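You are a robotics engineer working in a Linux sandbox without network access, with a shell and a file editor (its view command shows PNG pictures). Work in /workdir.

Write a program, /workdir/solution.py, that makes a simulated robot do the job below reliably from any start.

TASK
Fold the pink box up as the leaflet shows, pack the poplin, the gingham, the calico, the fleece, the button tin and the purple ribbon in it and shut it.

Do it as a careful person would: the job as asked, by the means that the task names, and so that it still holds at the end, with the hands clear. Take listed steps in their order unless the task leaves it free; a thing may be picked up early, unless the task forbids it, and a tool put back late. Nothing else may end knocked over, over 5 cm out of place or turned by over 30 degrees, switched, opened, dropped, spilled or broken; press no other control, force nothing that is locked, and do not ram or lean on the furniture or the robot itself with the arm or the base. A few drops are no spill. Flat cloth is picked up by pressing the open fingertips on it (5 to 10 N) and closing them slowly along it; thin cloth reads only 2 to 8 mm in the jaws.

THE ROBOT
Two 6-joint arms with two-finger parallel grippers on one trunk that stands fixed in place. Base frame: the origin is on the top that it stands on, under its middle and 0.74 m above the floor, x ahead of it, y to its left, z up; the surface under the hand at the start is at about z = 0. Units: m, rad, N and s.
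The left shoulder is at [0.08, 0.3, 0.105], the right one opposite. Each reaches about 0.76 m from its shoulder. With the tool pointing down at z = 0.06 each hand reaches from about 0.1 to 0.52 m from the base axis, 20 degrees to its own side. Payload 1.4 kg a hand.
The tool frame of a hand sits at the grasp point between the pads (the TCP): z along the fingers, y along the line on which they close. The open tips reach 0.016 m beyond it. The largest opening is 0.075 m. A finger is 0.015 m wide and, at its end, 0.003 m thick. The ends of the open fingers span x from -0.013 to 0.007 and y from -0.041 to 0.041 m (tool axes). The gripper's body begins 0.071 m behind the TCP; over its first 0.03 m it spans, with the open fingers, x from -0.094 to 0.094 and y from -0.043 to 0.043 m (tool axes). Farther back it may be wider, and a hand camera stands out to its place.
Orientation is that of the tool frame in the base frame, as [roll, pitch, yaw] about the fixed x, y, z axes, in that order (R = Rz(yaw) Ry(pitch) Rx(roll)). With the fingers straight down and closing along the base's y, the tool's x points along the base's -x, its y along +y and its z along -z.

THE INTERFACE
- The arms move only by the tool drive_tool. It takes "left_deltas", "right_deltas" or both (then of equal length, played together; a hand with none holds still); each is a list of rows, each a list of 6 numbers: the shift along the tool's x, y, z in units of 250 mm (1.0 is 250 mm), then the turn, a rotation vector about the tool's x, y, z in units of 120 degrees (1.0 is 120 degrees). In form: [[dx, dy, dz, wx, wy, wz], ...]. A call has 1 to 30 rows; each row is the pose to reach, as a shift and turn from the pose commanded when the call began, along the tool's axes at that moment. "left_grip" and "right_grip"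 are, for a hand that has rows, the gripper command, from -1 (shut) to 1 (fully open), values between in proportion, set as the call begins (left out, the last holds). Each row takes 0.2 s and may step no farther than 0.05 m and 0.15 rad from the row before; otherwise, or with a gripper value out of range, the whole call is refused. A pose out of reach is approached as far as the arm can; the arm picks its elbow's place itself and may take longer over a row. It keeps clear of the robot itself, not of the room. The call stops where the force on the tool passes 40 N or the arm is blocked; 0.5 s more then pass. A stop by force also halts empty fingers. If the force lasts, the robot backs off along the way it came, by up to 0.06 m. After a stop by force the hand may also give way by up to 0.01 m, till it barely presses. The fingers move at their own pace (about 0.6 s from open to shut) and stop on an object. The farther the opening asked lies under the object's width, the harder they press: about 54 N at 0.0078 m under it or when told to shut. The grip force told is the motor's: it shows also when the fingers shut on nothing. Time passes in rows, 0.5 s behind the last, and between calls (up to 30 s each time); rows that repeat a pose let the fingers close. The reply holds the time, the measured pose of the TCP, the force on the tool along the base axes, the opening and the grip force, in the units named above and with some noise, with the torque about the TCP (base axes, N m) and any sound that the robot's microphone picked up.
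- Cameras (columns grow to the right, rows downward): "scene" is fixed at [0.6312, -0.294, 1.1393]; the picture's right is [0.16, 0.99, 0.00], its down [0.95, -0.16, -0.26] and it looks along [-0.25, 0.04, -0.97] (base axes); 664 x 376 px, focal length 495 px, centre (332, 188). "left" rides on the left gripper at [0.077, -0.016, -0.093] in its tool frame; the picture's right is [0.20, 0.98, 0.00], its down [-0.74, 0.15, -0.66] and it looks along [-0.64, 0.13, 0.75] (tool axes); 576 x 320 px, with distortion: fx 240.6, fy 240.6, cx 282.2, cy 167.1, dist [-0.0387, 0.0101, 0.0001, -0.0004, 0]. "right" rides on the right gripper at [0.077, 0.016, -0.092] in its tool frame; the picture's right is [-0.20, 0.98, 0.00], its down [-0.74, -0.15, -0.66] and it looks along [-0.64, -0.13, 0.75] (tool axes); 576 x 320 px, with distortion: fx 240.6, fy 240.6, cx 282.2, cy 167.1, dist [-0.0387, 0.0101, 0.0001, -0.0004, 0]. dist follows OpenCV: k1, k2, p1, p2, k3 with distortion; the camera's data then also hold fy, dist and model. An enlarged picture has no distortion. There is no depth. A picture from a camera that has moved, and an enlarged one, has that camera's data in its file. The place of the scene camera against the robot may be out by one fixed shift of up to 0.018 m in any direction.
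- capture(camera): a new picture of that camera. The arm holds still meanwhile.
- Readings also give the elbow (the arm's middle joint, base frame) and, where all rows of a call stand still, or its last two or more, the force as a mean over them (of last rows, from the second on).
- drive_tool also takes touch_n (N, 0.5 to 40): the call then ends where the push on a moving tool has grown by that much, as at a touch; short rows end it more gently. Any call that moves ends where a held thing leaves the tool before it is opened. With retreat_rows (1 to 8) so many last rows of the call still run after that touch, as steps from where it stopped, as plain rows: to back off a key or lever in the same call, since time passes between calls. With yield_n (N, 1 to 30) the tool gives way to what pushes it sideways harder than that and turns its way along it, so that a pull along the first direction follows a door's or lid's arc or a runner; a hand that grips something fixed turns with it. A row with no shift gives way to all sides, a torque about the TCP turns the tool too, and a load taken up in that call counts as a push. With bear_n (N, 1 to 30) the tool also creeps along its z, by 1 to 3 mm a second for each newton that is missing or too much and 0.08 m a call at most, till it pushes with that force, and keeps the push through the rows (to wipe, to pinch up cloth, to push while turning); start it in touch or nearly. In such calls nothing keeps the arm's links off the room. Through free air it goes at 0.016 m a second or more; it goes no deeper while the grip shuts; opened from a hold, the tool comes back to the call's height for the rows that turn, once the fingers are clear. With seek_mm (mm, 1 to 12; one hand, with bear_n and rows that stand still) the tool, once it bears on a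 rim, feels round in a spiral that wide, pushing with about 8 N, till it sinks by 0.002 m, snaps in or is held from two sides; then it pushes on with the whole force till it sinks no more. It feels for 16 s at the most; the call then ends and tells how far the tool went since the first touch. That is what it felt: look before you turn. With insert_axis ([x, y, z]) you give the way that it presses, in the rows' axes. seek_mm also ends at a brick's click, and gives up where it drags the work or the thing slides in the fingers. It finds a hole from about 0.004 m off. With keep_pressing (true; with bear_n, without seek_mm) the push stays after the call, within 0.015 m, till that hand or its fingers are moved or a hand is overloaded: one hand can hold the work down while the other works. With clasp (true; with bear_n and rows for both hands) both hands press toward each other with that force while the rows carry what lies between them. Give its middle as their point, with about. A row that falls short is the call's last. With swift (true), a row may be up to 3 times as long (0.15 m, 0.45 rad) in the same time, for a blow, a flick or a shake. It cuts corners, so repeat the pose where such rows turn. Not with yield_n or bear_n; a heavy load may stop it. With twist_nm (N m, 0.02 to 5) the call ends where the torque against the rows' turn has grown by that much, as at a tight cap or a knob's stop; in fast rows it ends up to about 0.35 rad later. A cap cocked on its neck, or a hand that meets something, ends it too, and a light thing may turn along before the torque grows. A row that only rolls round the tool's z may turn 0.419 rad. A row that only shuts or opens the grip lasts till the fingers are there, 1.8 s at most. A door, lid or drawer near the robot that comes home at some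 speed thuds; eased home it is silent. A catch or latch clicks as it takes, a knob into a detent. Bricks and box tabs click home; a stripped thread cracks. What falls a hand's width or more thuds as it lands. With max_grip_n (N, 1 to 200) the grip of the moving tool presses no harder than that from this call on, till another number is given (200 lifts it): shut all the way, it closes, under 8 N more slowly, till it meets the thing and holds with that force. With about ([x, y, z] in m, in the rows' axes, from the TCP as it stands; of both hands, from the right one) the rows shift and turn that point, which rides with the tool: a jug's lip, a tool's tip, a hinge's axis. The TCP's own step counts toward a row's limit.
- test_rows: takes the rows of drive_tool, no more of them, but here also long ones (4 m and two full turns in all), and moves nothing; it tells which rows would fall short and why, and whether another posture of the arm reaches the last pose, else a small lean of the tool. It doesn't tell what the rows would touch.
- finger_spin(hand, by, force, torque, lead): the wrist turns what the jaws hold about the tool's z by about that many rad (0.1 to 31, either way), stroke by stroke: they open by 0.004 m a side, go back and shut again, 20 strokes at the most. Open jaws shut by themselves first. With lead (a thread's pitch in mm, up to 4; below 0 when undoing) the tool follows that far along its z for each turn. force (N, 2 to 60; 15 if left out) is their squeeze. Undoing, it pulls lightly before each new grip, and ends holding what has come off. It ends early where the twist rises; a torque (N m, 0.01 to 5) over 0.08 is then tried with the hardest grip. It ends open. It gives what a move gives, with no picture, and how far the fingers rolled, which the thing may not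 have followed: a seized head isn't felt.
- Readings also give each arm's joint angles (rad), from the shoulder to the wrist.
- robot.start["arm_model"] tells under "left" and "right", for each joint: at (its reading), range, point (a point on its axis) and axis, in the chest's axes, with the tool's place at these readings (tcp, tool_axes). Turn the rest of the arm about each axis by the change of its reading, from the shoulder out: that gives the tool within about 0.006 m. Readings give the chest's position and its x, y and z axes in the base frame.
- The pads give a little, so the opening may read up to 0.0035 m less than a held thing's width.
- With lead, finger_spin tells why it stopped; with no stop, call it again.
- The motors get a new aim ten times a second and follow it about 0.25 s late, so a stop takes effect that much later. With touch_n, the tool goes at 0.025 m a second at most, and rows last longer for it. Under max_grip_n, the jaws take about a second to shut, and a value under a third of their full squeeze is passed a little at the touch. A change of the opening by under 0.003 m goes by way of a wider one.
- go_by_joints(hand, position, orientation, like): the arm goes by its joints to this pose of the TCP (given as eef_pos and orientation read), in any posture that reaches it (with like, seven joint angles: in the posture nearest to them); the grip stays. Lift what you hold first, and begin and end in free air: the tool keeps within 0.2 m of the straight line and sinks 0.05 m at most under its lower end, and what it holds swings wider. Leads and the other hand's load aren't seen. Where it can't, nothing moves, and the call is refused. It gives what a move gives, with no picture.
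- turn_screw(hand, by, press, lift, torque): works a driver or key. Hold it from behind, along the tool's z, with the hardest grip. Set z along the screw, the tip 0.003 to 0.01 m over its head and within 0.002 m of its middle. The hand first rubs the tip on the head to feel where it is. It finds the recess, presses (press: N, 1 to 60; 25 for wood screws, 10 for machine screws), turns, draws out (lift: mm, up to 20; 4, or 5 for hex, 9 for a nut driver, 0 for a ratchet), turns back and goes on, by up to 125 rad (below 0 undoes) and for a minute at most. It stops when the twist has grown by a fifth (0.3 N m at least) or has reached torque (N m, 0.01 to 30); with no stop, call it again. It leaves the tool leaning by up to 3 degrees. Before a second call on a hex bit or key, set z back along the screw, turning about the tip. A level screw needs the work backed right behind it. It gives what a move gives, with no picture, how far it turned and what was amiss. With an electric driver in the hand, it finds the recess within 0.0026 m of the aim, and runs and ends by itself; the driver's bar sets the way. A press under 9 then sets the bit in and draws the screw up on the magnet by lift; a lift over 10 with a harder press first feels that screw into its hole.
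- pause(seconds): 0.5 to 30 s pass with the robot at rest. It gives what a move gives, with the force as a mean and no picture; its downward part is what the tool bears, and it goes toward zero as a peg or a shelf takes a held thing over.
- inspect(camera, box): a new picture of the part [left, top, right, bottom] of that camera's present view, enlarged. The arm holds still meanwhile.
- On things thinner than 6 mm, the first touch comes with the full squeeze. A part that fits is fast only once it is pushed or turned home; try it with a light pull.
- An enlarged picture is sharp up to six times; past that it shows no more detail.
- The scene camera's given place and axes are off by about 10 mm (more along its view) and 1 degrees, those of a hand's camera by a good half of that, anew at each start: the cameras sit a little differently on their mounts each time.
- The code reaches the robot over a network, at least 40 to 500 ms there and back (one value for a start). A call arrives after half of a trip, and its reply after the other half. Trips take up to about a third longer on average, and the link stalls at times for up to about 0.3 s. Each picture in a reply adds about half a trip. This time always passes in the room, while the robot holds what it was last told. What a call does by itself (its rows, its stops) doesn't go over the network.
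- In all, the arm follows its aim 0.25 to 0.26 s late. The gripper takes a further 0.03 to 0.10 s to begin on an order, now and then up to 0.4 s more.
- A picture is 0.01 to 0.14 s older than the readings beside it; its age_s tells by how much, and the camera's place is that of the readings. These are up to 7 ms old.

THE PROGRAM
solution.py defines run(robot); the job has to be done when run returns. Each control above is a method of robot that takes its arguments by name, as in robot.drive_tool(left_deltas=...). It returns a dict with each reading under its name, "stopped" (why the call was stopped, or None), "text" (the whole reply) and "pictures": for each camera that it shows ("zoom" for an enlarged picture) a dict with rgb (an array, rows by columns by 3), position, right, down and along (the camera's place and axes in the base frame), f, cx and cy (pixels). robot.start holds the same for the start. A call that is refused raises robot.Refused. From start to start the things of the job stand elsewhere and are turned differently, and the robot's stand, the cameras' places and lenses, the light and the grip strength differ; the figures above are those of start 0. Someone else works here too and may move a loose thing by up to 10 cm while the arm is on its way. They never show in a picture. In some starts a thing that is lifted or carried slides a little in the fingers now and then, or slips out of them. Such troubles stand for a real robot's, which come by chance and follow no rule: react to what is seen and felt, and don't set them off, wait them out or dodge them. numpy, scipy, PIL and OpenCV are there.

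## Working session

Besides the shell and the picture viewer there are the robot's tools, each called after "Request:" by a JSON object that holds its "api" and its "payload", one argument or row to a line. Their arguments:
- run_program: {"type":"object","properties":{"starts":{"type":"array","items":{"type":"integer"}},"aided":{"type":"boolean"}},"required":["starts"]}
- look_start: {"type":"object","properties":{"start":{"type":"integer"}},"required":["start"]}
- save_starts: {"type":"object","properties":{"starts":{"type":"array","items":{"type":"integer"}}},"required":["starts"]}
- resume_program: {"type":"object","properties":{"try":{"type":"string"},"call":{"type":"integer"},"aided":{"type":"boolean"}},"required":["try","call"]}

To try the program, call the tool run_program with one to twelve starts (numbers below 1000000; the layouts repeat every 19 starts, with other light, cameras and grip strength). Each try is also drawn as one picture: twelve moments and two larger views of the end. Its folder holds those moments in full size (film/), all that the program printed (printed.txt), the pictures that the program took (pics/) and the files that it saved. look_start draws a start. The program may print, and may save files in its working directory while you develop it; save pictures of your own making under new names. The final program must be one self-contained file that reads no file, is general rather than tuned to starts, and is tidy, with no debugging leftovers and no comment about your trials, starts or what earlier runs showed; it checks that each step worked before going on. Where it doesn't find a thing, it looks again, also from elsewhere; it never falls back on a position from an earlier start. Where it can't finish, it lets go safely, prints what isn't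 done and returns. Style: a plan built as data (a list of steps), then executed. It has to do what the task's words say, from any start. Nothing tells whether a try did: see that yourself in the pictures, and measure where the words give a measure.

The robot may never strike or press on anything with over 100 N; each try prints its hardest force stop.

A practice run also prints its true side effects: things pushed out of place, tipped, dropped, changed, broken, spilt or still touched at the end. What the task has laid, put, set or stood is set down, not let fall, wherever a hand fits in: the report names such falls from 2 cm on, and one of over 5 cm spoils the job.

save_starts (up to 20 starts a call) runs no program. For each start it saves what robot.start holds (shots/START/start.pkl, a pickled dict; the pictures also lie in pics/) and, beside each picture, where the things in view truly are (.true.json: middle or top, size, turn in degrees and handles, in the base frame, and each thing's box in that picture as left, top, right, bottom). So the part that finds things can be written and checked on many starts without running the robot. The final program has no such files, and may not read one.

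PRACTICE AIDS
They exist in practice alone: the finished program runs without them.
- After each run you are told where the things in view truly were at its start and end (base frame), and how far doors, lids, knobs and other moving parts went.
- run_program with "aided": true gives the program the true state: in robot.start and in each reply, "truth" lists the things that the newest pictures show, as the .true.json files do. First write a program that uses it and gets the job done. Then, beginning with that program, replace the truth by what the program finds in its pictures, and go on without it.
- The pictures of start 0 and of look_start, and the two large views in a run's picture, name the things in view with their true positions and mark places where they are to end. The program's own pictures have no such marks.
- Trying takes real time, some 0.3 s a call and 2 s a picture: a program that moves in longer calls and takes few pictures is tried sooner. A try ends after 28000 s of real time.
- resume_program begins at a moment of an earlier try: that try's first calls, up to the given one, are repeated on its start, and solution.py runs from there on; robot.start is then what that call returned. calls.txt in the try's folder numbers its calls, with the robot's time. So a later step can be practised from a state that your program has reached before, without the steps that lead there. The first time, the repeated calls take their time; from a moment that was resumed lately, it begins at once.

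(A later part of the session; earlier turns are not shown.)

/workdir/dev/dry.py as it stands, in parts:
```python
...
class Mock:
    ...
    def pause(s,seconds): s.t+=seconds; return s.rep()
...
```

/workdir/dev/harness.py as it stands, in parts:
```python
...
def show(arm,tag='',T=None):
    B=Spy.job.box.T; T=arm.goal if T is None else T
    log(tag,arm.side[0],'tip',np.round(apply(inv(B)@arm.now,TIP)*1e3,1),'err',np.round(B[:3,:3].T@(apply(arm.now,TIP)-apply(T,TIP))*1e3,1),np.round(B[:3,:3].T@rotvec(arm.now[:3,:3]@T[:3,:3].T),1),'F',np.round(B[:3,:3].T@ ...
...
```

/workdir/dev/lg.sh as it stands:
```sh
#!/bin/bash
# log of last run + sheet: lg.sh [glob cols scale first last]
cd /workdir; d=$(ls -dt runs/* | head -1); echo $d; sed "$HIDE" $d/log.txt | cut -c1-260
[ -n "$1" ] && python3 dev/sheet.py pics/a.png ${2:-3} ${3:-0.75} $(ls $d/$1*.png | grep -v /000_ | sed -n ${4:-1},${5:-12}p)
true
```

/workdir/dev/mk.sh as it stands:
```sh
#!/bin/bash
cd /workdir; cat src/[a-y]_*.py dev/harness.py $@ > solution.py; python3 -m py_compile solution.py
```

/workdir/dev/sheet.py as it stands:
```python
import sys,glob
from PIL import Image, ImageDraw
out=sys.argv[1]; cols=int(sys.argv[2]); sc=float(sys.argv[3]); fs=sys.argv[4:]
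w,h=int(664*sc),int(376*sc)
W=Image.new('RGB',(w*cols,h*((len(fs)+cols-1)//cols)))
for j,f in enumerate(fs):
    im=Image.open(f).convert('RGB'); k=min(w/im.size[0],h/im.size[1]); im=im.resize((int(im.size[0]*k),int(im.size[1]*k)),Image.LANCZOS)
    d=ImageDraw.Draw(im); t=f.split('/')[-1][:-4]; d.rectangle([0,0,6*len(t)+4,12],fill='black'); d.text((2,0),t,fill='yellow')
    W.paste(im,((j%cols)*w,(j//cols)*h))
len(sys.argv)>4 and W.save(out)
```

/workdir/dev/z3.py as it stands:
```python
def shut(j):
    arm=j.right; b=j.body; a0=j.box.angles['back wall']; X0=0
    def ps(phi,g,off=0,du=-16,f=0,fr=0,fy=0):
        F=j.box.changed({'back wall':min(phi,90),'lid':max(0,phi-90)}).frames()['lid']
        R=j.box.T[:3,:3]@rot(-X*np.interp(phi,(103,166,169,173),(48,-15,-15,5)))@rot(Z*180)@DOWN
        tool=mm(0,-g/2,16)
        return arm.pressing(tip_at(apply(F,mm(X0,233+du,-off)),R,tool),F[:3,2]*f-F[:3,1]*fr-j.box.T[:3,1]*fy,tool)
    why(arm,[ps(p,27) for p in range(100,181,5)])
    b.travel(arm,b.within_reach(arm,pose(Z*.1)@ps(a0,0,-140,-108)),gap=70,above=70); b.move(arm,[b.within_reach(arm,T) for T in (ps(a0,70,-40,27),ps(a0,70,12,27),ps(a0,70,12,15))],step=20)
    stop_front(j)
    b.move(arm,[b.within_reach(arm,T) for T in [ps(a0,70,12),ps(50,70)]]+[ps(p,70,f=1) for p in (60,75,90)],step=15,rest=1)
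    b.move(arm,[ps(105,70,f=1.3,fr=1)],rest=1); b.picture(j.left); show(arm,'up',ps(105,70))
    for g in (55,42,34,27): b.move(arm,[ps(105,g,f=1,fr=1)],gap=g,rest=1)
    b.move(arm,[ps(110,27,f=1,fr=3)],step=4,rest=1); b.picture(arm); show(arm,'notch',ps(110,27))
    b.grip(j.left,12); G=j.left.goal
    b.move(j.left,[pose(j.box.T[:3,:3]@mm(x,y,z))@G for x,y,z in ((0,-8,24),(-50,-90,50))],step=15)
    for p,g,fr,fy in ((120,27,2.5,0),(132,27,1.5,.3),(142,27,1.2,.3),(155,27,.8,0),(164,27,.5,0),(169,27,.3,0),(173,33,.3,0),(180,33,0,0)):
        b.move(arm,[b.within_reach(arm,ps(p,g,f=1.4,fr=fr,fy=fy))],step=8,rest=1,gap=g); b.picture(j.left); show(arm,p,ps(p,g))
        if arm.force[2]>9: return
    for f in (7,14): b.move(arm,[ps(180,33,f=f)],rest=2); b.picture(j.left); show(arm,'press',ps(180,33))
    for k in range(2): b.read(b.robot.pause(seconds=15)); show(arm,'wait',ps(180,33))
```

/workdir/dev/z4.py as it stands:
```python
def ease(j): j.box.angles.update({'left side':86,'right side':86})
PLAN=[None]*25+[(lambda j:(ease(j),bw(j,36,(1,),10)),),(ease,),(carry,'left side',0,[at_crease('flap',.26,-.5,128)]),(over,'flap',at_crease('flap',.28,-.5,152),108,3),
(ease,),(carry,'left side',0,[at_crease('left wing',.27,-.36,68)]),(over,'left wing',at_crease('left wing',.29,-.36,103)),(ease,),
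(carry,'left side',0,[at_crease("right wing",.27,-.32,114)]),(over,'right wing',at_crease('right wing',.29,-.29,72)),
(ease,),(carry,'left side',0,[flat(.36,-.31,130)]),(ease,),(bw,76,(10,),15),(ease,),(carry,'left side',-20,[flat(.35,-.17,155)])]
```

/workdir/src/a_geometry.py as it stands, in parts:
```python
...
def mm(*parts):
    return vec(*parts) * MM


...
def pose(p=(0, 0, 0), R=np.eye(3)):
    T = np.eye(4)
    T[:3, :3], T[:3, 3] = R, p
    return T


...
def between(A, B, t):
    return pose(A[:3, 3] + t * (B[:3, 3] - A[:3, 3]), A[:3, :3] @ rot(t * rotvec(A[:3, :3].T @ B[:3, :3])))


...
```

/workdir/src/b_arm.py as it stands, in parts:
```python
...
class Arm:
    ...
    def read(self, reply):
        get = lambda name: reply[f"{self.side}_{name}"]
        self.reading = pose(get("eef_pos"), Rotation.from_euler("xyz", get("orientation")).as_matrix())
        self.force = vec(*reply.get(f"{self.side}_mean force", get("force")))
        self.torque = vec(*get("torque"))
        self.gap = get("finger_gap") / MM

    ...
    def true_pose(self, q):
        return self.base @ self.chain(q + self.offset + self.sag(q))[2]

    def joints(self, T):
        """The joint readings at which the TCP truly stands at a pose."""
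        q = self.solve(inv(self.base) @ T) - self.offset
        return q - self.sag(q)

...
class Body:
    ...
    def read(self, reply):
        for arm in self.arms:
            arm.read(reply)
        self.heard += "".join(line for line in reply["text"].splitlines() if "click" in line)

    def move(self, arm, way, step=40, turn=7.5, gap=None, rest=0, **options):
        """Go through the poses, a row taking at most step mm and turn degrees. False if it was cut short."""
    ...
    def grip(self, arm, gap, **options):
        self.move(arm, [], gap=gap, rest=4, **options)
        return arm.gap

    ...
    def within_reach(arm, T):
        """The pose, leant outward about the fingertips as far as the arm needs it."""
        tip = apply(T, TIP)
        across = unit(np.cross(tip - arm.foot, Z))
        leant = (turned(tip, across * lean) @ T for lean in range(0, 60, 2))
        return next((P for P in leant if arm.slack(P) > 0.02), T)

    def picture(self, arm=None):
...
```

```bash
cd /workdir && cat dev/dry.py dev/x1.py dev/y[1-5].py
```

```text
# kinematic dry run: dry.py RUN CALL
import sys,glob,pickle,os
src=open('/workdir/solution.py').read(); os.makedirs('/tmp/dry',exist_ok=True); os.chdir('/tmp/dry')
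exec(compile(src,'/workdir/solution.py','exec'))
f=[f for f in glob.glob(f'/workdir/runs/{sys.argv[1]}*/state_*.pkl') if pickle.load(open(f,'rb'))[1]==int(sys.argv[2])][0]
i,n,_,(d,l,r,b,bd)=pickle.load(open(f,'rb')); ST=pickle.load(open('/workdir/shots/15/start.pkl','rb'))
class Mock:
    Refused=RuntimeError
    def __init__(s):
        s.T={'left':l['command'],'right':r['command']}; s.g={'left':.075,'right':.075}; s.t=float(f.split('state_')[1].split('_')[0]); s.start=s.rep(); s.start['right_eef_pos'][0]=float(f[:-4].split('_')[-1])
    def rep(s):
        o=dict(stopped=None,text='',clock=round(s.t,1))
        for h,T in s.T.items(): o.update({h+'_eef_pos':list(T[:3,3]),h+'_orientation':Rotation.from_matrix(T[:3,:3]).as_euler('xyz'),h+'_force':[0,0,0],h+'_torque':[0,0,0],h+'_finger_gap':s.g[h]})
        return o
    def drive_tool(s,**k):
        for h in s.T:
            if h+'_deltas' in k: x=np.array(k[h+'_deltas'][-1]); s.T[h]=s.T[h]@pose(x[:3]*.25,rot(x[3:]*120)); s.t+=.2*len(k[h+'_deltas'])+.7
            if h+'_grip' in k: s.g[h]=max(.002,(k[h+'_grip']+1)*.0375)
        return s.rep()
    def pause(s,seconds): s.t+=seconds; return s.rep()
    def capture(s,camera): return dict(pictures=ST['pictures'],text='')
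Box.fitted=lambda s,*a,**k:s
_log=log
def log(*a):
    if len(sys.argv)>3 or str(a[0]).startswith(('Trace','==','#')) or 'Error' in str(a[0]) or 'Failed' in str(a[0]): print(*a)
run(Mock())
def drag(j,target,F=10,step=20,k0=.5,lean=5,pt=mm(0,50,0)):
    arm=j.right; b=j.body; A=flat(*j.box.T[:2,3],yaw_of(j.box.T)); d=wrap(yaw_of(target)-yaw_of(A))
    u=unit(apply(target,pt)-apply(A,pt))
    def ps(t,z,f,k=0,e=0):
        p=apply(A,pt)*(1-t)+apply(target,pt)*t+e
        return arm.pressing(tip_at(p+Z*z*MM,rot(Z*d*(t-.5))@rot(-Y*lean)@DOWN),-Z*f+u*f*k)
    b.travel(arm,ps(0,25,0),above=25,gap=OPEN)
    b.move(arm,[ps(0,3,0),ps(0,3,F/2),ps(0,3,F)]+[ps(t,3,F,k0) for t in np.linspace(0,1,5)],step=step,rest=1); show(arm,'dragged',ps(1,3,0))
    tip=apply(arm.now,TIP)
    b.move(arm,[ps(1,3,0),ps(1,50,0)]); 
    j.box=Box(find_blank(b.picture())[0]); j.look(None,moved=5)
    log(F,step,k0,lean,'tip moved',1e3*(tip-apply(A,pt)),'blank',1e3*(apply(j.box.T,pt)-apply(A,pt)),d,wrap(yaw_of(j.box.T)-yaw_of(A)))
def lk(j):
    j.body.travel(j.right,pose((.3,-.32,.12),rot(-Y*5)@DOWN)); j.look(j.right,moved=5)
def hold(j,name,angle,along,depth,lean,dz=0,flip=1):
    p=PANELS[name]; F=j.box.changed({name:angle}).frames()[name]
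    R=axes_along(-p.way,flip*p.axis)@rot(-Y*lean)
    return pose(Z*dz*MM)@F@tip_at(p.crease+(along*p.axis+depth*p.way)*MM,R)
def side(j,name):
    arm=j.right; b=j.body; s=PANELS[name].axis[1]
    ps=lambda a,d,dz=0: hold(j,name,a,-40*s,d,35,dz,s)
    log([round(arm.slack(ps(a,12)),2) for a in (40,60,90,120,145)],arm.slack(ps(40,55)))
    b.travel(arm,ps(40,28,30),above=20)
    b.move(arm,[ps(40,28),ps(40,6)],step=15,rest=1); show(arm,'in'); b.picture(arm)
    b.move(arm,[ps(40,12,1)],gap=0,rest=4); show(arm,'shut'); b.picture(arm)
    a0=40
    for a in (40,60,90,110,130,145):
        b.move(arm,[ps(x,12,1) for x in np.linspace(a0,a,6)],rest=2); show(arm,a)
        b.grip(arm,OPEN); b.picture(arm); log('  open',tr())
        if a<145: b.grip(arm,0)
        a0=a
    b.move(arm,[ps(130,20),ps(110,70)]); log(tr())
    b.robot.pause(seconds=30); b.picture(); log('  30s',tr())
PLAN=[(Job.calibrate,),(drag,flat(.45,-.32,90),16),(drag,flat(.35,-.32,90),10),(drag,flat(.45,-.32,90),10,7),(drag,flat(.45,-.42,90),10),(drag,flat(.43,-.36,130),10),(drag,flat(.45,-.32,90),10,20,.5,25),(drag,flat(.527,-.32,90),12,10,.6,25),(drag,flat(.53,-.32,90),12,10,.6),(lk,),(side,'left side')]
def seen(j,arm,tag=''): j.body.picture(arm); log(tag,tr())
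def adopt(j):
    for n in AB:
        if tang(n) is not None: j.box.angles[n]=tang(n)
def zoom(j,pt=mm(0,0,20),w=70):
    p=j.body.picture(); u,v=p.project(apply(j.box.T,pt))[0]
    if hasattr(j.body.robot.r,'inspect'): j.body.robot.inspect(camera='scene',box=[int(max(0,u-w)),int(max(0,v-w*.56)),int(min(663,u+w)),int(min(375,v+w*.56))])
def view(j,moved=10,at=None):
    b=j.body; c=j.box.T[:3,3]
    b.travel(j.right,at if at is not None else b.within_reach(j.right,pose((max(.25,c[0]-.1),c[1],.125),rot(-Y*5)@DOWN)),gap=OPEN)
    s=b.picture(); adopt(j); p=b.picture(j.right); adopt(j)
    j.box=j.box.fitted([s,p],{n:3 for n,a in j.box.angles.items() if abs(a)>3},moved)
def side(j,name,then):
    arm=j.right; b=j.body; s=PANELS[name].axis[1]; A=j.box.T; W=flat(.41,-.33,90)
    def ps(lean,T,a,d,lift=0): return j.on_panel(Box(T,{**j.box.angles,name:a}),name,-40*s,d,lean,s,lift)
    ways=lambda l:([ps(l,A,40,28,30),ps(l,A,40,28),ps(l,A,40,3)],[ps(l,A,40,15,1)],[ps(l,A,50,15,8),ps(l,W,70,15,8)]+[ps(l,W,a,16,1) for a in range(80,145,9)],[ps(l,W,a,16,2) for a in (130,115,100)]+[ps(l,W,90,16,8),ps(l,then,90,16,8),ps(l,then,82,16,1)],[ps(l,then,82,50)])
    l=j.choose(arm,range(10,40,2),lambda l:sum(ways(l),[])); w=ways(l); log('# lean',l)
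    b.travel(arm,w[0][0],above=20,gap=OPEN); b.move(arm,w[0],step=15,rest=1)
    b.move(arm,w[1],gap=0,rest=4); show(arm,'shut')
    b.move(arm,w[2],step=25,rest=1); show(arm,'over'); b.robot.pause(seconds=15)
    b.move(arm,w[3],step=25,rest=1); b.grip(arm,20); b.move(arm,w[4])
    j.box=Box(then,{**j.box.angles,name:78}); view(j)
def ears(j,end,pin,top=150):
    arm=j.right; b=j.body
    b.travel(arm,b.within_reach(arm,pose((.48,-.42,.1),DOWN)),gap=0)
    j.pin(pin); show(j.left,'pin')
    for sd in ('left','right'):
        name=f'{sd} {end} ear'; P=PANELS[name]
        F=lambda a:j.box.changed({name:a}).frames()[name]
        pt=lambda a,off=8.5:apply(F(a),P.crease+P.way*.028-Z*off*MM)
        w=F(top)[:3,:3]@P.way; yaw=wrap(np.arctan2(w[1],w[0])/DEG,180)
        way=lambda l:[tip_at(p,rot(-Y*l)@rot(Z*yaw)@DOWN) for p in [pt(0,22)+Z*.04,pt(0,22)]+[pt(a) for a in np.linspace(0,top,12)]+[pt(top-30),pt(top-50),pt(top-60)+Z*.04]]
        l=j.choose(arm,range(0,40,3),way); way=way(l); log('# lean',l,yaw)
        b.travel(arm,way[0]); b.move(arm,way[1:-3],step=12,rest=3); show(arm,'pushed'); seen(j,arm)
        b.move(arm,way[-3:],step=15); seen(j,arm,'free'); j.box.angles[name]=75
    j.unpin(); view(j)
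PLAN=[None]*10+[(side,'left side',flat(.541,-.33,90)),(side,'right side',flat(.41,-.33,90)),(ears,'front',mm(90,170,3))]
def carry(j,name,along,stops,depth=16):
    arm=j.right; b=j.body; A=j.box.T; a0=j.box.angles[name]
    path=[A]
    for S in stops: path+=[between(path[-1],S,t) for t in np.linspace(0,1,5)[1:]]
    def ways(o):
        l,f=o; ps=lambda T,d,lift=0,a=a0: j.on_panel(Box(T,{**j.box.angles,name:a}),name,along,d,l,f,lift)
        return [ps(A,60),ps(A,depth)],[ps(T,depth,5) for T in path]+[ps(path[-1],depth)],[ps(path[-1],60)]
    o=j.choose(arm,[(l,f) for l in (0,10,-10,20,-20) for f in (1,-1)],lambda o:sum(ways(o),[])); w=ways(o); log('# carry',o)
    b.travel(arm,w[0][0],gap=30); b.move(arm,w[0],step=20); b.grip(arm,0); show(arm,'shut')
    b.move(arm,w[1],step=25,turn=6,rest=1); b.grip(arm,30); b.move(arm,w[2])
    j.box=Box(path[-1],j.box.angles); view(j)
def probe(j,arm,Ts,tag=''):
    if not hasattr(j.body.robot.r,'test_rows'): return
    ds=[inv(arm.command)@arm.chain(arm.joints(T))[2] for T in Ts]
    r=j.body.robot.test_rows(**{arm.side+'_deltas':[np.r_[T[:3,3]/.25,rotvec(T[:3,:3])/120].tolist() for T in ds]})
    log('probe',tag,r['text'][:600],list(r))
def pin2(j,point,force=6,spin=90):
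    arm,point=j.left,apply(j.box.T,point); out=unit((point-arm.foot)*vec(1,1,0))
    at=lambda lean,z: tip_at(point+Z*z*MM,axes_along(out*np.tan(lean*DEG)-Z,-out)@rot(Z*spin))
    way=lambda lean:[at(lean,50),at(lean,15)]+[arm.pressing(at(lean,0),-Z*f) for f in (0,force/2,force)]
    l=j.choose(arm,range(34,56,2),way); way=way(l); log('# pin lean',l)
    j.body.travel(arm,way[0],gap=0); j.body.move(arm,way[1:],step=20,rest=1); j.unpin_way=way[::-1]
def ears(j,end,pin,top=155,F=2):
    arm=j.right; b=j.body
    b.travel(arm,b.within_reach(arm,pose((.35,-.45,.1),DOWN)),gap=0)
    pin2(j,pin); show(j.left,'pin')
    for sd in ('left','right'):
        name=f'{sd} {end} ear'; P=PANELS[name]
        Fr=lambda a:j.box.changed({name:a}).frames()[name]
        pt=lambda a,off=6:apply(Fr(a),P.crease+P.way*.030-Z*off*MM)
        def way(o):
            R=rot(X*o[1])@rot(Z*o[0])@DOWN
            return [tip_at(p,R) for p in (pt(0,22)+Z*.04,pt(0,22))]+[arm.pressing(tip_at(pt(a),R),Fr(a)[:3,2]*F*min(1,a/90)) for a in np.linspace(0,top,12)]+[tip_at(p,R) for p in (pt(top-30),pt(top-50),pt(top-60)+Z*.04)]
        o=j.choose(arm,[(90,10),(80,10),(70,0)],way); way=way(o); log('# opt',o)
        probe(j,arm,way,name)
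        b.travel(arm,way[0]); b.move(arm,way[1:8],step=12,rest=1); show(arm,'half',tip_at(pt(top*5/11),way[0][:3,:3])); seen(j,arm)
        b.move(arm,way[8:-3],step=12,rest=3); show(arm,'pushed',tip_at(pt(top),way[0][:3,:3])); seen(j,arm); seen(j,j.left)
        b.move(arm,way[-3:],step=15); seen(j,arm,'free'); j.box.angles[name]=75
    j.unpin(); view(j)
PLAN=[None]*12+[(carry,'right side',-40,[flat(.48,-.33,100),flat(.46,-.35,150),flat(.35,-.36,180)]),(ears,'front',mm(0,-135,3))]
def on_ear(box,name,flip,lean,up,out=37):
    """tips `up` mm from the side's crease, flip=1: tool +x toward the ear's crease"""
    P=PANELS[name]; S=PANELS[P.parent]
    R=axes_along(-S.way-P.way*np.tan(lean*DEG),-flip*P.way)
    return box.frames()[name]@tip_at(vec(S.crease[0],P.crease[1],P.crease[2])+(S.way*up+P.way*out)*MM,R)
def ear(j,name,top=150,sa=86,hold=10,pitch=3):
    arm=j.right; b=j.body; sd=PANELS[name].parent; s0=j.box.angles[sd]; a0=j.box.angles[name]
    def ways(o):
        ps=lambda a,s,up,p=0: on_ear(Box(j.box.T@turned(PANELS[name].crease,PANELS[name].axis*p),{**j.box.angles,name:a,sd:s}),name,*o,up)
        return [ps(a0,s0,55),ps(a0,s0,15)],[ps(a,sa,15,pitch) for a in np.linspace(a0,top,13)],[ps(a,s0,15) for a in np.linspace(top,93,7)[1:]],[ps(93,s0,55)]
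    o=j.choose(arm,[(1,0),(-1,15),(-1,10),(-1,0)],lambda o:sum(ways(o),[]),.08); w=ways(o); log('# ear',o)
    b.travel(arm,w[0][0],gap=24,above=45); b.move(arm,w[0],step=20); b.grip(arm,0); show(arm,'shut')
    b.move(arm,w[1],turn=7,rest=1); show(arm,'turn'); b.robot.pause(seconds=hold)
    b.move(arm,w[2],rest=1); show(arm,'back'); b.grip(arm,24); b.move(arm,w[3])
    j.box.angles[name]=89; view(j,20)
PLAN=[None]*13+[(ear,'right front ear'),(ear,'left front ear')]
def prebend(j,name='left front ear',top=62):
    arm=j.right; b=j.body; sd=PANELS[name].parent; s0=j.box.angles[sd]; a0=j.box.angles[name]; P=PANELS['front wall']
    ps=lambda a,s,up,p=0: on_ear(Box(j.box.T@turned(P.crease,-P.axis*p),{**j.box.angles,name:a,sd:s}),name,-1,10,up)
    b.travel(arm,ps(a0,s0,55),gap=24,above=45); b.move(arm,[ps(a0,s0,12)],step=20); b.grip(arm,0); show(arm,'shut')
    b.move(arm,[arm.pressing(ps(92,88,12,p),-Z*3*min(1,p/25)) for p in (5,25,45,top)],turn=5,rest=1); show(arm,top,ps(92,88,12,top))
    b.robot.pause(seconds=12)
    b.move(arm,[ps(90,88,12,p) for p in (40,25,10)]+[ps(a0,s0,12)],rest=1); b.grip(arm,16); b.move(arm,[ps(a0,s0,55)])
    j.box.angles['front wall']=30; view(j,20)
def fw(j,top=97,lean=10,D=27):
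    arm=j.right; b=j.body; name='front wall'; a0=j.box.angles[name]; h=max(a0+2,29)
    def ps(a,d,h=None):
        T=j.on_panel(j.box.changed({name:a}),name,0,d,lean,-1)
        return T if h is None else tip_at(apply(T,TIP),ps(h,d)[:3,:3])
    b.travel(arm,ps(a0,105,h),gap=24,above=45)
    b.move(arm,[ps(a0,50,h),ps(a0+2,D,h)],step=12,rest=1); show(arm,'in')
    b.grip(arm,0); show(arm,'shut')
    b.move(arm,[arm.pressing(ps(a,D),-Z*1.5) for a in (40,55,70,85,top)],turn=5,rest=1); show(arm,top,ps(top,D)); b.robot.pause(seconds=20)
    b.move(arm,[ps(a,D) for a in (80,65,52)],rest=1); b.grip(arm,24); b.move(arm,[ps(52,105)])
    j.box.angles[name]=50; view(j,10)
PLAN=[None]*15+[(prebend,),(fw,)]
def wt(j,lean=10,th=68,w=78):
    arm=j.right; b=j.body; a0=j.box.angles['front wall']
    ps=lambda a,w,d=2: j.on_panel(j.box.changed({'front wall':a,'wall top':w}),'wall top',0,d,lean,-1)
    why(arm,[ps(a0,0,60),arm.pressing(ps(th,w),-Z*3)])
    b.travel(arm,ps(a0,0,60),gap=24,above=60); b.move(arm,[ps(a0,0)],step=15); b.grip(arm,0); show(arm,'shut')
    for t in (.3,.6,1): b.move(arm,[arm.pressing(ps(th,w*t),-Z*3)],turn=5,rest=1); show(arm,t,ps(th,w*t))
    b.move(arm,[ps(a0,w/2)],turn=5,rest=1); b.grip(arm,24); b.move(arm,[ps(a0,w/2,60)])
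    j.box.angles['wall top']=w/2; view(j,10)
def roll(j,lean=5):
    arm=j.right; b=j.body; a0=j.box.angles['front wall']; w0=j.box.angles['wall top']
    def ps(a,w,i,h,g,f,back=False,off=0):
        F=j.box.changed({'front wall':a,'wall top':w,'inner wall':i}).frames()['inner wall']
        R=j.on_panel(j.box.changed({'front wall':h}),'front wall',0,0,lean,-1)[:3,:3]
        tool=mm(0,-g/2-6,6) if back else mm(0,-g/2-(3 if a+w+i-h<90 else 0),16)
        return arm.pressing(tip_at(apply(F,mm(0,-154 if back else -144,0))+Z*off*MM,R,tool),-Z*f,tool)
    G=50
    b.travel(arm,ps(a0,w0,0,130,G,0,True,20),gap=G,above=90)
    for s in [(a0,w0,0,130,G,1,True,-4),(a0-2,56,3,130,G,3.5,True),(58,68,5,130,G,4.5,True),(78,66,5,130,G,4.5,True),(92,66,5,120,G,4.5),(92,76,8,110,G,5),(90,90,10,95,G,6),(90,90,25,90,G,7)]:
        b.move(arm,[ps(*s)],step=8,turn=4,gap=s[4],rest=1)
    R=j.on_panel(j.box.changed({'front wall':90}),'front wall',0,0,lean,-1)[:3,:3]
    pd=lambda y,z,g,f: arm.pressing(tip_at(apply(j.box.T,mm(0,y,z)),R,mm(0,-g/2,16)),-Z*f)
    for s in [(-40,20,40,6),(-40,10,38,6),(-40,3,38,6),(-46,3,27,3),(-52,3,20,1),(-58,3,14,1),(-63,3,9,1)]:
        b.move(arm,[pd(*s)],step=8,gap=s[2],rest=2); show(arm,s,pd(*s[:3],0)); b.picture(arm)
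    b.grip(arm,0); show(arm,'squeezed'); b.grip(arm,24); b.move(arm,[ps(90,90,90,90,8,0,False,50)])
    j.box=j.box.changed({'front wall':90,'wall top':90,'inner wall':90}); view(j)
PLAN=[None]*16+[(fw,91),(wt,),(roll,)]
```

```bash
cd /workdir && echo "PLAN+=[(ease,),(shut,),(let,1)]" >> dev/z4.py && dev/mk.sh dev/y[1-6].py dev/z[1234].py
```

```text
(no output)
```

Request:
{"api": "resume_program", "payload": {
  "try": "035_start15",
  "call": 340,
  "aided": true
}}

```text
start 15: the program ran to its end; ended at 1080 s after 214 calls; force stops 0; side effects: none; picture: runs/050_start15/film.png
truly, at the start (base frame, m): pink box middle [0.313, -0.298, 0.002], turned 84.0 degrees; poplin middle [0.279, 0.215, 0.016], turned -35.0 degrees; gingham middle [0.367, 0.146, 0.016], turned -40.0 degrees; calico middle [0.231, 0.153, 0.016], turned -41.0 degrees; fleece middle [0.32, 0.084, 0.016], turned -36.0 degrees; button tin middle [0.189, 0.087, 0.017], turned -38.0 degrees; purple ribbon middle [0.268, 0.026, 0.017], turned -38.0 degrees; pink box front wall middle [0.404, -0.308, 0.002], turned to -0.0 degrees (shut 90.0, open 0.0); pink box wall top middle [0.426, -0.311, 0.002], turned to -0.0 degrees (shut 90.0, open 0.0); pink box inner wall middle [0.448, -0.313, 0.002], turned to 0.0 degrees (shut 90.0, open 0.0); pink box right front ear middle [0.418, -0.188, 0.002], turned to 0.0 degrees (shut 90.0, open 0.0); pink box left front ear middle [0.391, -0.429, 0.002], turned to 0.0 degrees (shut 90.0, open 0.0); pink box right side middle [0.326, -0.178, 0.002], turned to 0.0 degrees (shut 90.0, open 0.0); pink box left side middle [0.299, -0.418, 0.002], turned to 0.0 degrees (shut 90.0, open 0.0); pink box back wall middle [0.222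, -0.288, 0.002], turned to -0.0 degrees (shut 90.0, open 0.0); pink box right back ear middle [0.236, -0.168, 0.002], turned to 0.0 degrees (shut 90.0, open 0.0)
truly, at the end (base frame, m): pink box middle [0.339, -0.201, 0.002], turned 159.0 degrees; poplin middle [0.279, 0.215, 0.016], turned -35.0 degrees; pink box inside top [0.339, -0.203, 0.003], turned 159.0 degrees; gingham middle [0.367, 0.146, 0.016], turned -40.0 degrees; calico middle [0.231, 0.153, 0.016], turned -41.0 degrees; button tin middle [0.189, 0.087, 0.017], turned -38.0 degrees; purple ribbon middle [0.268, 0.026, 0.017], turned -38.0 degrees; pink box wall top middle [0.364, -0.137, 0.041], turned to 85.4 degrees (shut 90.0, open 0.0); pink box front wall middle [0.365, -0.134, 0.021], turned to 89.2 degrees (shut 90.0, open 0.0); pink box inner wall middle [0.362, -0.141, 0.022], turned to 93.5 degrees (shut 90.0, open 0.0); pink box left side middle [0.435, -0.237, 0.021], turned to 88.6 degrees (shut 90.0, open 0.0); pink box right side middle [0.245, -0.166, 0.021], turned to 90.7 degrees (shut 90.0, open 0.0); goods board middle [0.276, 0.119, 0.004], turned -38.0 degrees; pink box left back ear middle [0.389, -0.296, 0.021], turned to 82.8 degrees (shut 90.0, open 0.0); pink box right back ear middle [0.241, -0.238, 0.021], turned to 88.0 degrees (shut 90.0, open 0.0); pink box back wall middle [0.308, -0.284, 0.011], turned to 29.3 degrees (shut 90.0, open 0.0)
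truly, parts that move: pink box front wall turns from 90 (shut) to 0 (open) degrees: -0 at the start, -0.1 to 90 on the way, 89.2 at the end; pink box wall top turns from 90 (shut) to 0 (open) degrees: -0 at the start, -0 to 98 on the way, 85.4 at the end; pink box inner wall turns from 90 (shut) to 0 (open) degrees: 0 at the start, 0 to 100.1 on the way, 93.5 at the end; pink box right front ear turns from 90 (shut) to 0 (open) degrees: 0 at the start, -35.6 to 149.2 on the way, 89.5 at the end; pink box left front ear turns from 90 (shut) to 0 (open) degrees: 0 at the start, -37.6 to 139.2 on the way, 89.7 at the end; pink box right side turns from 90 (shut) to 0 (open) degrees: 0 at the start, 0 to 149.8 on the way, 90.7 at the end; pink box left side turns from 90 (shut) to 0 (open) degrees: 0 at the start, 0 to 150.2 on the way, 88.6 at the end; pink box back wall turns from 90 (shut) to 0 (open) degrees: -0 at the start, -1.6 to 74.7 on the way, 29.3 at the end
```

```bash
cd /workdir && HIDE='s/ \(FW\|WT\|IW\|.FE\)[0-9]\S*//g;/^#/d;/^ \[/d;/^ fit/d;/^shut/d;/ease/d;s/ M \[[^]]*\]//' dev/lg.sh
```

```text
runs/050_start15
resumed 035_start15/state_679.2_0.2659.pkl 679.2
tipped r tip [-102.6   39.7   48. ] err [-0.  1.  4.] [ 0.7 -0.3 -0.3] F [ 2.2 -0.6  4.1] gap 2.1 T[[0.371, -0.327, 0.048] 148.0 35] LS88 LBE81 RBE88 BW31 LID4 LW2
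held r tip [-102.6   39.7   48. ] err [-0.  1.  4.] [ 0.7 -0.3 -0.3] F [ 2.2 -0.6  4.1] gap 2.1 T[[0.371, -0.327, 0.048] 148.0 35] LS88 LBE81 RBE88 BW31 LID4 LW2
after 1 T[[0.379, -0.317, 0.002] 147.0 0] LS88 RBE88 BW10
== done 25 <lambda> call 355 t 708.0
== done 27 carry call 367 t 726.1
in T[[0.45, -0.349, 0.002] 128.0 0] LBE81 RBE88 BW10
 T[[0.453, -0.349, 0.003] 128.0 1] LBE81 BW10 FL18
over r tip [ -7.  219.6  18.5] err [ 0.1 -2.7  2.6] [-1.3  0.1 -0.3] F [-0.7 -0.5  1.9] gap 1.8 T[[0.396, -0.28, 0.014] 151.0 10] RS91 LBE81 RBE88 BW10 FL105
 T[[0.396, -0.28, 0.014] 151.0 10] RS91 LBE81 RBE88 BW10 FL105
== done 28 over call 387 t 757.3
== done 30 carry call 399 t 776.8
in T[[0.471, -0.334, 0.002] 68.0 0] LS89 LBE81 RBE88 BW9 FL60
 T[[0.475, -0.333, 0.006] 67.0 3] LS89 LBE81 RBE88 BW9 LW28 FL60
over r tip [-78.8 171.7  10.4] err [-3.3  1.6  3.7] [0.8 1.  0.4] F [-0.2  0.   1.6] gap 1.8 T[[0.439, -0.222, 0.013] 104.0 9] LS89 LBE81 RBE88 BW9 LW149 FL60
 T[[0.439, -0.222, 0.013] 104.0 9] LS89 LBE81 RBE88 BW9 LW149 FL60
== done 31 over call 419 t 821.0
== done 33 carry call 431 t 837.9
in T[[0.474, -0.333, 0.002] 114.0 0] RS91 LBE81 RBE88 BW9 LW89 FL60
 T[[0.476, -0.336, 0.008] 114.0 4] RS91 LBE81 RBE88 BW10 LW89 RW28 FL60
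over r tip [103.6 162.9  13.3] err [ 3.3 -0.1  7.5] [ 0.9 -0.8 -0.4] F [ 1.8 -0.8  1.8] gap 2.1 T[[0.427, -0.433, 0.013] 71.0 8] RS91 LBE81 RBE88 BW10 LID-2 LW89 RW148 FL60
 T[[0.428, -0.433, 0.012] 71.0 8] RS91 LBE81 RBE88 BW10 LID-2 LW89 RW148 FL60
== done 34 over call 451 t 882.0
== done 36 carry call 463 t 899.9
tipped r tip [-102.1   76.2   56.2] err [0.4 2.6 1. ] [ 0.8 -0.1 -0.1] F [2.  1.6 4.1] gap 2.1 T[[0.317, -0.344, 0.072] 131.0 75] LS88 LBE88 RBE89 BW75 LW89
held r tip [-102.1   76.2   56.2] err [0.4 2.6 1. ] [ 0.8 -0.1 -0.1] F [2.  1.6 4.1] gap 2.1 T[[0.317, -0.344, 0.072] 131.0 75] LS88 LBE88 RBE89 BW75 LW89
after 10 T[[0.361, -0.31, 0.002] 130.0 0] LS88 LBE83 RBE88 BW35 LW89
== done 38 bw call 479 t 931.6
== done 40 carry call 491 t 947.2
hold l tip [102.6 -38.6  24.9] err [ 0.7 -0.6 -0.6] [-0.1  0.4 -0.1] F [ 1.2 -0.3  0.5] gap 0.0 T[[0.34, -0.199, 0.005] 159.0 3] RS91 LID-2 LW89 RW89 FL60
up r tip [ -0.8  22.  167.7] err [-0.8  0.9 -1.2] [-0.3 -0.4 -0.1] F [0.  0.1 0.3] gap 69.9 T[[0.339, -0.2, 0.002] 159.0 0] LS88 RS91 LBE83 BW29
notch r tip [  0.   31.9 140.5] err [ 0.   5.6 -9.3] [ 2.  -0.6 -0.5] F [ 0.4  0.  -0.4] gap 26.9 T[[0.339, -0.2, 0.002] 159.0 0] LS88 RS91 LBE83 RBE88 BW29
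120 r tip [  1.4  12.9 132.9] err [ 1.3  5.  -7.4] [ 1.8 -0.7 -0.5] F [ 0.2  0.1 -0.2] gap 26.9 T[[0.34, -0.201, 0.002] 159.0 0] LS88 RS91 LBE83 RBE88 BW29
132 r tip [  0.3 -10.5 121.6] err [ 0.3  0.9 -3.3] [ 0.2 -0.1 -0.2] F [ 0.3  0.6 -0.2] gap 26.9 T[[0.34, -0.201, 0.002] 159.0 0] LS88 RS91 LBE83 RBE88 BW29
142 r tip [ -0.8 -22.9 106.8] err [-0.8  2.  -2.4] [ 0.2  0.  -0. ] F [ 0.5  0.8 -0.5] gap 26.9 T[[0.34, -0.201, 0.002] 159.0 0] LS88 RS91 LBE83 RBE88 BW29
155 r tip [ -1.7 -36.6  84.6] err [-1.7  1.3 -1.1] [-0.  -0.1 -0.2] F [ 0.8  0.8 -0.4] gap 26.9 T[[0.34, -0.201, 0.002] 159.0 0] LS88 RS91 LBE83 RBE88 BW29
164 r tip [ -1.  -43.2  66.4] err [-1.   0.5 -1.6] [-0.4 -0.1  0. ] F [ 0.7  0.9 -0.4] gap 26.9 T[[0.34, -0.201, 0.002] 159.0 0] LS88 RS91 LBE83 RBE88 BW29
169 r tip [ -0.  -45.1  59.6] err [-0.   0.7  1.1] [-0.5 -0.1  0.3] F [ 0.5  1.1 -0.1] gap 26.9 T[[0.34, -0.201, 0.002] 159.0 0] LS88 RS91 LBE83 RBE88 BW29
173 r tip [ -0.  -48.2  52.1] err [-0.1  2.3 -4.1] [ 0.9 -0.4 -0.1] F [-0.4 -0.7  0.1] gap 32.9 T[[0.34, -0.201, 0.002] 159.0 0] LS88 RS91 LBE83 RBE88 BW29
180 r tip [ -1.3 -50.5  43.6] err [-1.3  1.1  0.5] [ 0.4 -0.   0. ] F [-0.5 -0.4  1.3] gap 32.9 T[[0.34, -0.201, 0.002] 159.0 0] LS88 RS91 LBE83 RBE88 BW29
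press r tip [ -1.8 -49.8  42.5] err [-1.8  1.7 -0.6] [ 0.5  0.1 -0.1] F [-0.6 -0.5  7.6] gap 32.9 T[[0.34, -0.201, 0.002] 159.0 0] LS88 RS91 LBE83 RBE88 BW29
press r tip [ -1.8 -49.4  41.3] err [-1.8  2.1 -1.8] [ 0.6  0.2 -0.1] F [-1.2 -1.3 14. ] gap 32.7 T[[0.34, -0.201, 0.002] 159.0 0] LS88 RS91 LBE83 RBE88 BW29
wait r tip [ -1.7 -49.4  41.2] err [-1.7  2.2 -1.9] [ 0.6  0.2 -0.1] F [-1.1 -1.2 13.8] gap 32.7 T[[0.34, -0.201, 0.002] 159.0 0] LS89 RS91 LBE83 RBE88 BW29
wait r tip [ -1.6 -49.3  41.2] err [-1.7  2.2 -1.9] [ 0.6  0.2 -0.2] F [-0.9 -1.  13.8] gap 32.7 T[[0.339, -0.201, 0.002] 159.0 0] LS89 RS91 LBE83 RBE88 BW29
== done 42 shut call 544 t 1041.5
free T[[0.339, -0.201, 0.002] 159.0 0] LS89 RS91 LBE83 RBE88 BW29
30 s T[[0.339, -0.201, 0.002] 159.0 0] LS89 RS91 LBE83 RBE88 BW29
== done 43 let call 554 t 1080.0
```

```bash
cd /workdir && sed -i 's/ps(a0,70,-40,27),ps(a0,70,12,27),ps(a0,70,12,15)/ps(a0,70,-60,48),ps(a0,70,-20,48),ps(a0,70,12,35),ps(a0,70,12,15)/' dev/z3.py && dev/mk.sh dev/y[1-6].py dev/z[1234].py && python3 dev/dry.py 050 491 | tail -2
```

```text
Trace move:raise Failed(f"a place is out of the {arm.side} arm's reach") < shut:b.travel(arm,b.within_reach(arm,pose(Z*.1)@ps(a0,0,-140,-108)),gap=70, 
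 Failed: a place is out of the right arm's reach
```

```bash
cd /workdir && python3 - <<'E'
s=open('dev/z3.py').read()
s=s.replace("b.move(arm,[b.within_reach(arm,T) for T in (ps(a0,70,-60,48),ps(a0,70,-20,48),ps(a0,70,12,35),ps(a0,70,12,15))],step=20)",
"W=[arm.goal,ps(a0,70,-50,42),ps(a0,70,-10,42),ps(a0,70,12,32),ps(a0,70,12,15)]; b.move(arm,[b.within_reach(arm,between(A,B,t)) for A,B in zip(W,W[1:]) for t in np.linspace(0,1,9)[1:]],step=20)")
open('dev/z3.py','w').write(s)
E
dev/mk.sh dev/y[1-6].py dev/z[1234].py && python3 dev/dry.py 050 491 | tail -2
```

```text
Trace move:raise Failed(f"a place is out of the {arm.side} arm's reach") < shut:b.travel(arm,b.within_reach(arm,pose(Z*.1)@ps(a0,0,-140,-108)),gap=70, 
 Failed: a place is out of the right arm's reach
```

```bash
cd /workdir && sed -i 's/W=\[arm.goal,ps(a0,70,-50,42),ps(a0,70,-10,42),ps(a0,70,12,32),ps(a0,70,12,15)\];/W=[arm.goal,ps(a0,70,-50,42),ps(a0,70,-10,42),ps(a0,70,12,32),ps(a0,70,12,15)]; why(arm,W); log("#",a0,[arm.joints(T) for T in W]);/' dev/z3.py; dev/mk.sh dev/y[1-6].py dev/z[1234].py && python3 dev/dry.py 050 491 | tail -5
```

```text
# why [(0.52, 4), (0.55, 4), (0.54, 4), (0.52, 4), (0.5, 4), (0.46, 4), (0.43, 4), (0.38, 4), (0.33, 4), (0.28, 4), (0.23, 4), (0.17, 4), (0.1, 4), (0.03, 4), (0.14, 4), (0.45, 4), (0.49, 4)]
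# why [(0.19, 4), (-0.16, 4), (-0.09, 4), (-0.01, 4), (0.07, 4)]
# 33.91207949636096 [array([-0.19, -0.08,  1.6 ,  1.34, -0.83,  0.39]), array([-0.78,  0.07,  1.72,  1.69, -0.8 , -0.45]), array([-0.86,  0.12,  1.8 ,  1.62, -0.77, -0.55]), array([-0.87,  0.15,  1.87,  1.54, -0.77, -0.57]), array([-0.83,  0.12,  1.93,  1.46, -0.79, -0.51])]
Trace move:raise Failed(f"a place is out of the {arm.side} arm's reach") < shut:b.travel(arm,b.within_reach(arm,pose(Z*.1)@ps(a0,0,-140,-108)),gap=70, 
 Failed: a place is out of the right arm's reach
```

```bash
cd /workdir && sed -i 's/ why(arm,W); log("#",a0,\[arm.joints(T) for T in W\]);/ W=W[:1]+[turned(apply(T,TIP),unit(np.cross(apply(T,TIP)-arm.foot,Z))*14)@T for T in W[1:]]; why(arm,W);/' dev/z3.py; dev/mk.sh dev/y[1-6].py dev/z[1234].py && python3 dev/dry.py 050 491 | tail -4
```

```text
# why [(0.52, 4), (0.55, 4), (0.54, 4), (0.52, 4), (0.5, 4), (0.46, 4), (0.43, 4), (0.38, 4), (0.33, 4), (0.28, 4), (0.23, 4), (0.17, 4), (0.1, 4), (0.03, 4), (0.14, 4), (0.45, 4), (0.49, 4)]
# why [(0.19, 4), (-0.07, 4), (-0.01, 4), (0.07, 4), (0.15, 4)]
Trace move:raise Failed(f"a place is out of the {arm.side} arm's reach") < shut:b.travel(arm,b.within_reach(arm,pose(Z*.1)@ps(a0,0,-140,-108)),gap=70, 
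 Failed: a place is out of the right arm's reach
```

```bash
cd /workdir && sed -i 's/across = unit(np.cross(tip - arm.foot, Z))/across = unit(np.cross(apply(T, -TOOL) - arm.foot, Z))/' src/b_arm.py && sed -i 's/np.cross(apply(T,TIP)-arm.foot,Z))\*14/np.cross(apply(T,-TOOL)-arm.foot,Z))*20/' dev/z3.py; dev/mk.sh dev/y[1-6].py dev/z[1234].py && python3 dev/dry.py 050 491 | tail -4
```

```text
# why [(0.19, 4), (0.07, 4), (0.13, 4), (0.21, 4), (0.29, 4)]
# stop (42, 1) [-0.93  0.36  1.81  0.44  0.62  1.  ] [ 0.36  0.65 -0.67]
== done 42 shut call 545 t 1038.2
== done 43 let call 555 t 1072.8
```

Request:
{"api": "resume_program", "payload": {
  "try": "050_start15",
  "call": 491,
  "aided": true
}}

```text
start 15: the program ran to its end; ended at 1086 s after 64 calls; force stops 0; side effects: kit box flap is still touched; picture: runs/051_start15/film.png
truly, at the start (base frame, m): pink box middle [0.313, -0.298, 0.002], turned 84.0 degrees; poplin middle [0.279, 0.215, 0.016], turned -35.0 degrees; gingham middle [0.367, 0.146, 0.016], turned -40.0 degrees; calico middle [0.231, 0.153, 0.016], turned -41.0 degrees; fleece middle [0.32, 0.084, 0.016], turned -36.0 degrees; button tin middle [0.189, 0.087, 0.017], turned -38.0 degrees; purple ribbon middle [0.268, 0.026, 0.017], turned -38.0 degrees; pink box front wall middle [0.404, -0.308, 0.002], turned to -0.0 degrees (shut 90.0, open 0.0); pink box wall top middle [0.426, -0.311, 0.002], turned to -0.0 degrees (shut 90.0, open 0.0); pink box inner wall middle [0.448, -0.313, 0.002], turned to 0.0 degrees (shut 90.0, open 0.0); pink box right front ear middle [0.418, -0.188, 0.002], turned to 0.0 degrees (shut 90.0, open 0.0); pink box left front ear middle [0.391, -0.429, 0.002], turned to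 0.0 degrees (shut 90.0, open 0.0); pink box right side middle [0.326, -0.178, 0.002], turned to 0.0 degrees (shut 90.0, open 0.0); pink box left side middle [0.299, -0.418, 0.002], turned to 0.0 degrees (shut 90.0, open 0.0); pink box back wall middle [0.222, -0.288, 0.002], turned to -0.0 degrees (shut 90.0, open 0.0); pink box right back ear middle [0.236, -0.168, 0.002], turned to 0.0 degrees (shut 90.0, open 0.0)
truly, at the end (base frame, m): pink box middle [0.351, -0.175, 0.002], turned 155.0 degrees; poplin middle [0.279, 0.215, 0.016], turned -35.0 degrees; gingham middle [0.367, 0.146, 0.016], turned -40.0 degrees; calico middle [0.231, 0.153, 0.016], turned -41.0 degrees; button tin middle [0.189, 0.087, 0.017], turned -38.0 degrees; purple ribbon middle [0.268, 0.026, 0.017], turned -38.0 degrees; pink box lid flap middle [0.372, -0.129, 0.112], turned to 27.6 degrees (shut 90.0, open 0.0); pink box wall top middle [0.38, -0.113, 0.041], turned to 83.0 degrees (shut 90.0, open 0.0); pink box lid middle [0.342, -0.194, 0.076], turned to 67.1 degrees (shut 90.0, open 0.0); pink box front wall middle [0.381, -0.11, 0.021], turned to 89.3 degrees (shut 90.0, open 0.0); pink box right lid wing middle [0.258, -0.144, 0.065], turned to 88.7 degrees (shut 90.0, open 0.0); pink box left lid wing middle [0.434, -0.226, 0.065], turned to 89.2 degrees (shut 90.0, open 0.0); pink box right side middle [0.258, -0.132, 0.021], turned to 88.7 degrees (shut 90.0, open 0.0); pink box left side middle [0.443, -0.218, 0.021], turned to 88.7 degrees (shut 90.0, open 0.0); pink box back wall middle [0.319, -0.243, 0.021], turned to 80.8 degrees (shut 90.0, open 0.0); pink box right back ear middle [0.249, -0.203, 0.021], turned to 88.6 degrees (shut 90.0, open 0.0)
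truly, parts that move: pink box front wall turns from 90 (shut) to 0 (open) degrees: -0 at the start, -0 to 89.4 on the way, 89.3 at the end; pink box wall top turns from 90 (shut) to 0 (open) degrees: -0 at the start, -0 to 83 on the way, 83 at the end; pink box inner wall turns from 90 (shut) to 0 (open) degrees: 0 at the start, 0 to 97.2 on the way, 97 at the end; pink box right front ear turns from 90 (shut) to 0 (open) degrees: 0 at the start, 0 to 0 on the way, 0 at the end; pink box left front ear turns from 90 (shut) to 0 (open) degrees: 0 at the start, 0 to 0 on the way, 0 at the end; pink box right side turns from 90 (shut) to 0 (open) degrees: 0 at the start, 0 to 90.9 on the way, 88.7 at the end; pink box left side turns from 90 (shut) to 0 (open) degrees: 0 at the start, 0 to 92 on the way, 88.7 at the end; pink box back wall turns from 90 (shut) to 0 (open) degrees: -0 at the start, -0 to 90.6 on the way, 80.8 at the end
```

```bash
cd /workdir && HIDE='s/ \(FW\|WT\|IW\|.FE\)[0-9]\S*//g;/^#/d;/^ \[/d;/^ fit/d;/^shut/d;/ease/d;s/ M \[[^]]*\]//' dev/lg.sh
```

```text
runs/051_start15
resumed 050_start15/state_947.2_0.4527.pkl 947.2
hold l tip [102.1 -38.   26.9] err [ 0.2 -0.   1.4] [-0.   0.2  0.1] F [1.5 0.7 0.8] gap 2.1 T[[0.352, -0.172, 0.002] 155.0 0] RS89 RBE88 RW89 FL60
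up r tip [ -0.6  24.3 167.5] err [-0.6  3.1 -1.3] [ 0.1 -0.2 -0.5] F [ 0.3  1.4 -0. ] gap 69.9 T[[0.353, -0.171, 0.002] 155.0 0] RS89 RBE90 LID13 RW89 FL60
notch r tip [ -0.5  23.6 155.5] err [-0.5 -2.7  5.7] [-1.8  0.2 -0.4] F [0.6 0.5 3.8] gap 27.1 T[[0.354, -0.17, 0.002] 155.0 0] RS89 LID20 LW89 RW89 FL70
120 r tip [ -0.6   3.7 144.5] err [-0.7 -4.3  4.2] [-2.  -0.  -0.2] F [ 0.2 -0.2  3.2] gap 27.1 T[[0.354, -0.17, 0.002] 155.0 0] RS89 BW91 LID30 LW89 RW89 FL70
132 r tip [ -0.7 -16.7 128.6] err [-0.7 -5.3  3.7] [-2.  -0.2  0.1] F [ 0.2 -0.2  1.6] gap 27.1 T[[0.354, -0.171, 0.002] 155.0 0] RS89 BW91 LID42 LW89 RW89 FL70
142 r tip [ -1.  -30.4 112.5] err [-1.  -5.6  3.3] [-2.2  0.   0.1] F [ 0.4 -0.1  1.1] gap 27.1 T[[0.354, -0.171, 0.002] 155.0 0] RS89 BW91 LID52 LW89 RW89 FL70
155 r tip [ -0.3 -40.1  87.5] err [-0.4 -2.2  1.8] [-1.4  0.1 -0.1] F [0.3 0.3 0.9] gap 26.9 T[[0.352, -0.175, 0.002] 155.0 0] LS88 RS89 LID65 LW89 RW89 FL69
164 r tip [ -0.4 -46.3  69.5] err [-0.4 -2.6  1.5] [-1.  -0.3 -0.1] F [-0.1 -0.1  1.3] gap 26.9 T[[0.352, -0.175, 0.002] 155.0 0] LS88 RS89 LID74 LW89 RW89 FL67
169 r tip [  0.3 -46.5  62.3] err [ 0.3 -0.6  3.7] [-1.1 -0.5  0.3] F [-0.1  0.6  0.7] gap 26.9 T[[0.35, -0.177, 0.002] 155.0 0] LS88 RS89 LID77 LW89 RW89 FL64
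173 r tip [ -0.6 -49.4  56. ] err [-0.6  1.2 -0.1] [ 0.4 -0.1 -0.1] F [-0.8 -0.5  1.5] gap 32.9 T[[0.35, -0.177, 0.002] 155.0 0] LS88 RS89 LID82 LW89 RW89 FL55
180 r tip [ -0.  -50.6  50.6] err [-0.   0.9  7.4] [ 0.1  0.  -0.1] F [-0.9 -0.2  4.9] gap 32.9 T[[0.35, -0.177, 0.002] 155.0 0] LS88 RS89 LID85 LW89 RW89 FL37
press r tip [ -0.5 -50.2  47. ] err [-0.5  1.3  3.8] [ 0.1  0.3 -0.1] F [-0.9 -0.9  8.6] gap 32.9 T[[0.35, -0.177, 0.002] 155.0 0] LS89 RS89 LID87 LW89 RW89 FL22
press r tip [ -0.9 -49.5  44.4] err [-0.9  2.   1.2] [ 0.2  0.4 -0.2] F [-1.  -0.6 14.7] gap 32.9 T[[0.35, -0.177, 0.002] 155.0 0] LS89 RS89 LID88 LW89 RW89 FL10
wait r tip [ -0.8 -49.4  44.2] err [-0.8  2.1  1. ] [ 0.2  0.4 -0.2] F [-0.7 -0.6 14.5] gap 32.9 T[[0.35, -0.177, 0.002] 155.0 0] LS89 RS89 LID88 LW89 RW89 FL9
wait r tip [ -0.8 -49.4  44.2] err [-0.8  2.1  1. ] [ 0.2  0.4 -0.2] F [-0.6 -0.5 14.6] gap 32.9 T[[0.35, -0.177, 0.002] 155.0 0] LS89 RS89 LID88 LW89 RW89 FL8
== done 42 shut call 545 t 1047.5
free T[[0.351, -0.175, 0.002] 155.0 0] LS89 RS89 RBE89 BW81 LID67 LW89 RW89 FL28
30 s T[[0.351, -0.175, 0.002] 155.0 0] LS89 RS89 RBE89 BW81 LID67 LW89 RW89 FL28
== done 43 let call 555 t 1086.3
```

```bash
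cd /workdir && python3 - <<'E'
s=open('dev/z3.py').read()
s=s[:s.index("    b.move(arm,[ps(105,70,f=1.3")].replace("du=-16","du=-26")+'''    b.move(arm,[ps(105,70,f=1.3,fr=1)],rest=1); b.picture(j.left); show(arm,'up',ps(105,70))
    bias=np.zeros(6)
    def go(p,g,n=1,**k):
        nonlocal bias
        q=arm.joints(ps(p,g))
        for i in range(n):
            b.move(arm,[b.within_reach(arm,arm.true_pose(arm.joints(ps(p,g,**k))+bias))],gap=g,rest=1,step=8)
            bias+=.6*(q-arm.joints(arm.now))
        b.picture(j.left); show(arm,(p,g),ps(p,g))
    for g in (55,47,40,34): go(105,g,2,f=1,fr=2)
    go(110,34,2,f=1,fr=3); b.picture(arm)
    b.grip(j.left,12); G=j.left.goal
    b.move(j.left,[pose(j.box.T[:3,:3]@mm(x,y,z))@G for x,y,z in ((0,-8,24),(-50,-90,50))],step=15)
    for p,g,fr,fy in ((120,34,2.5,0),(132,34,1.5,.3),(142,34,1.2,.3),(155,34,.8,0),(164,34,.5,0),(168,34,.3,0),(172,40,.3,0),(176,42,.3,0),(180,42,0,0)):
        go(p,g,1,f=1.4,fr=fr,fy=fy)
        if arm.force[2]>9: return
    for f in (7,14): b.move(arm,[ps(180,42,f=f)],rest=2); b.picture(j.left); show(arm,'press',ps(180,42))
    b.read(b.robot.pause(seconds=20))
'''
open('dev/z3.py','w').write(s)
E
dev/mk.sh dev/y[1-6].py dev/z[1234].py && python3 dev/dry.py 050 491 | tail -2
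```

```text
== done 42 shut call 562 t 1037.2
== done 43 let call 572 t 1071.8
```

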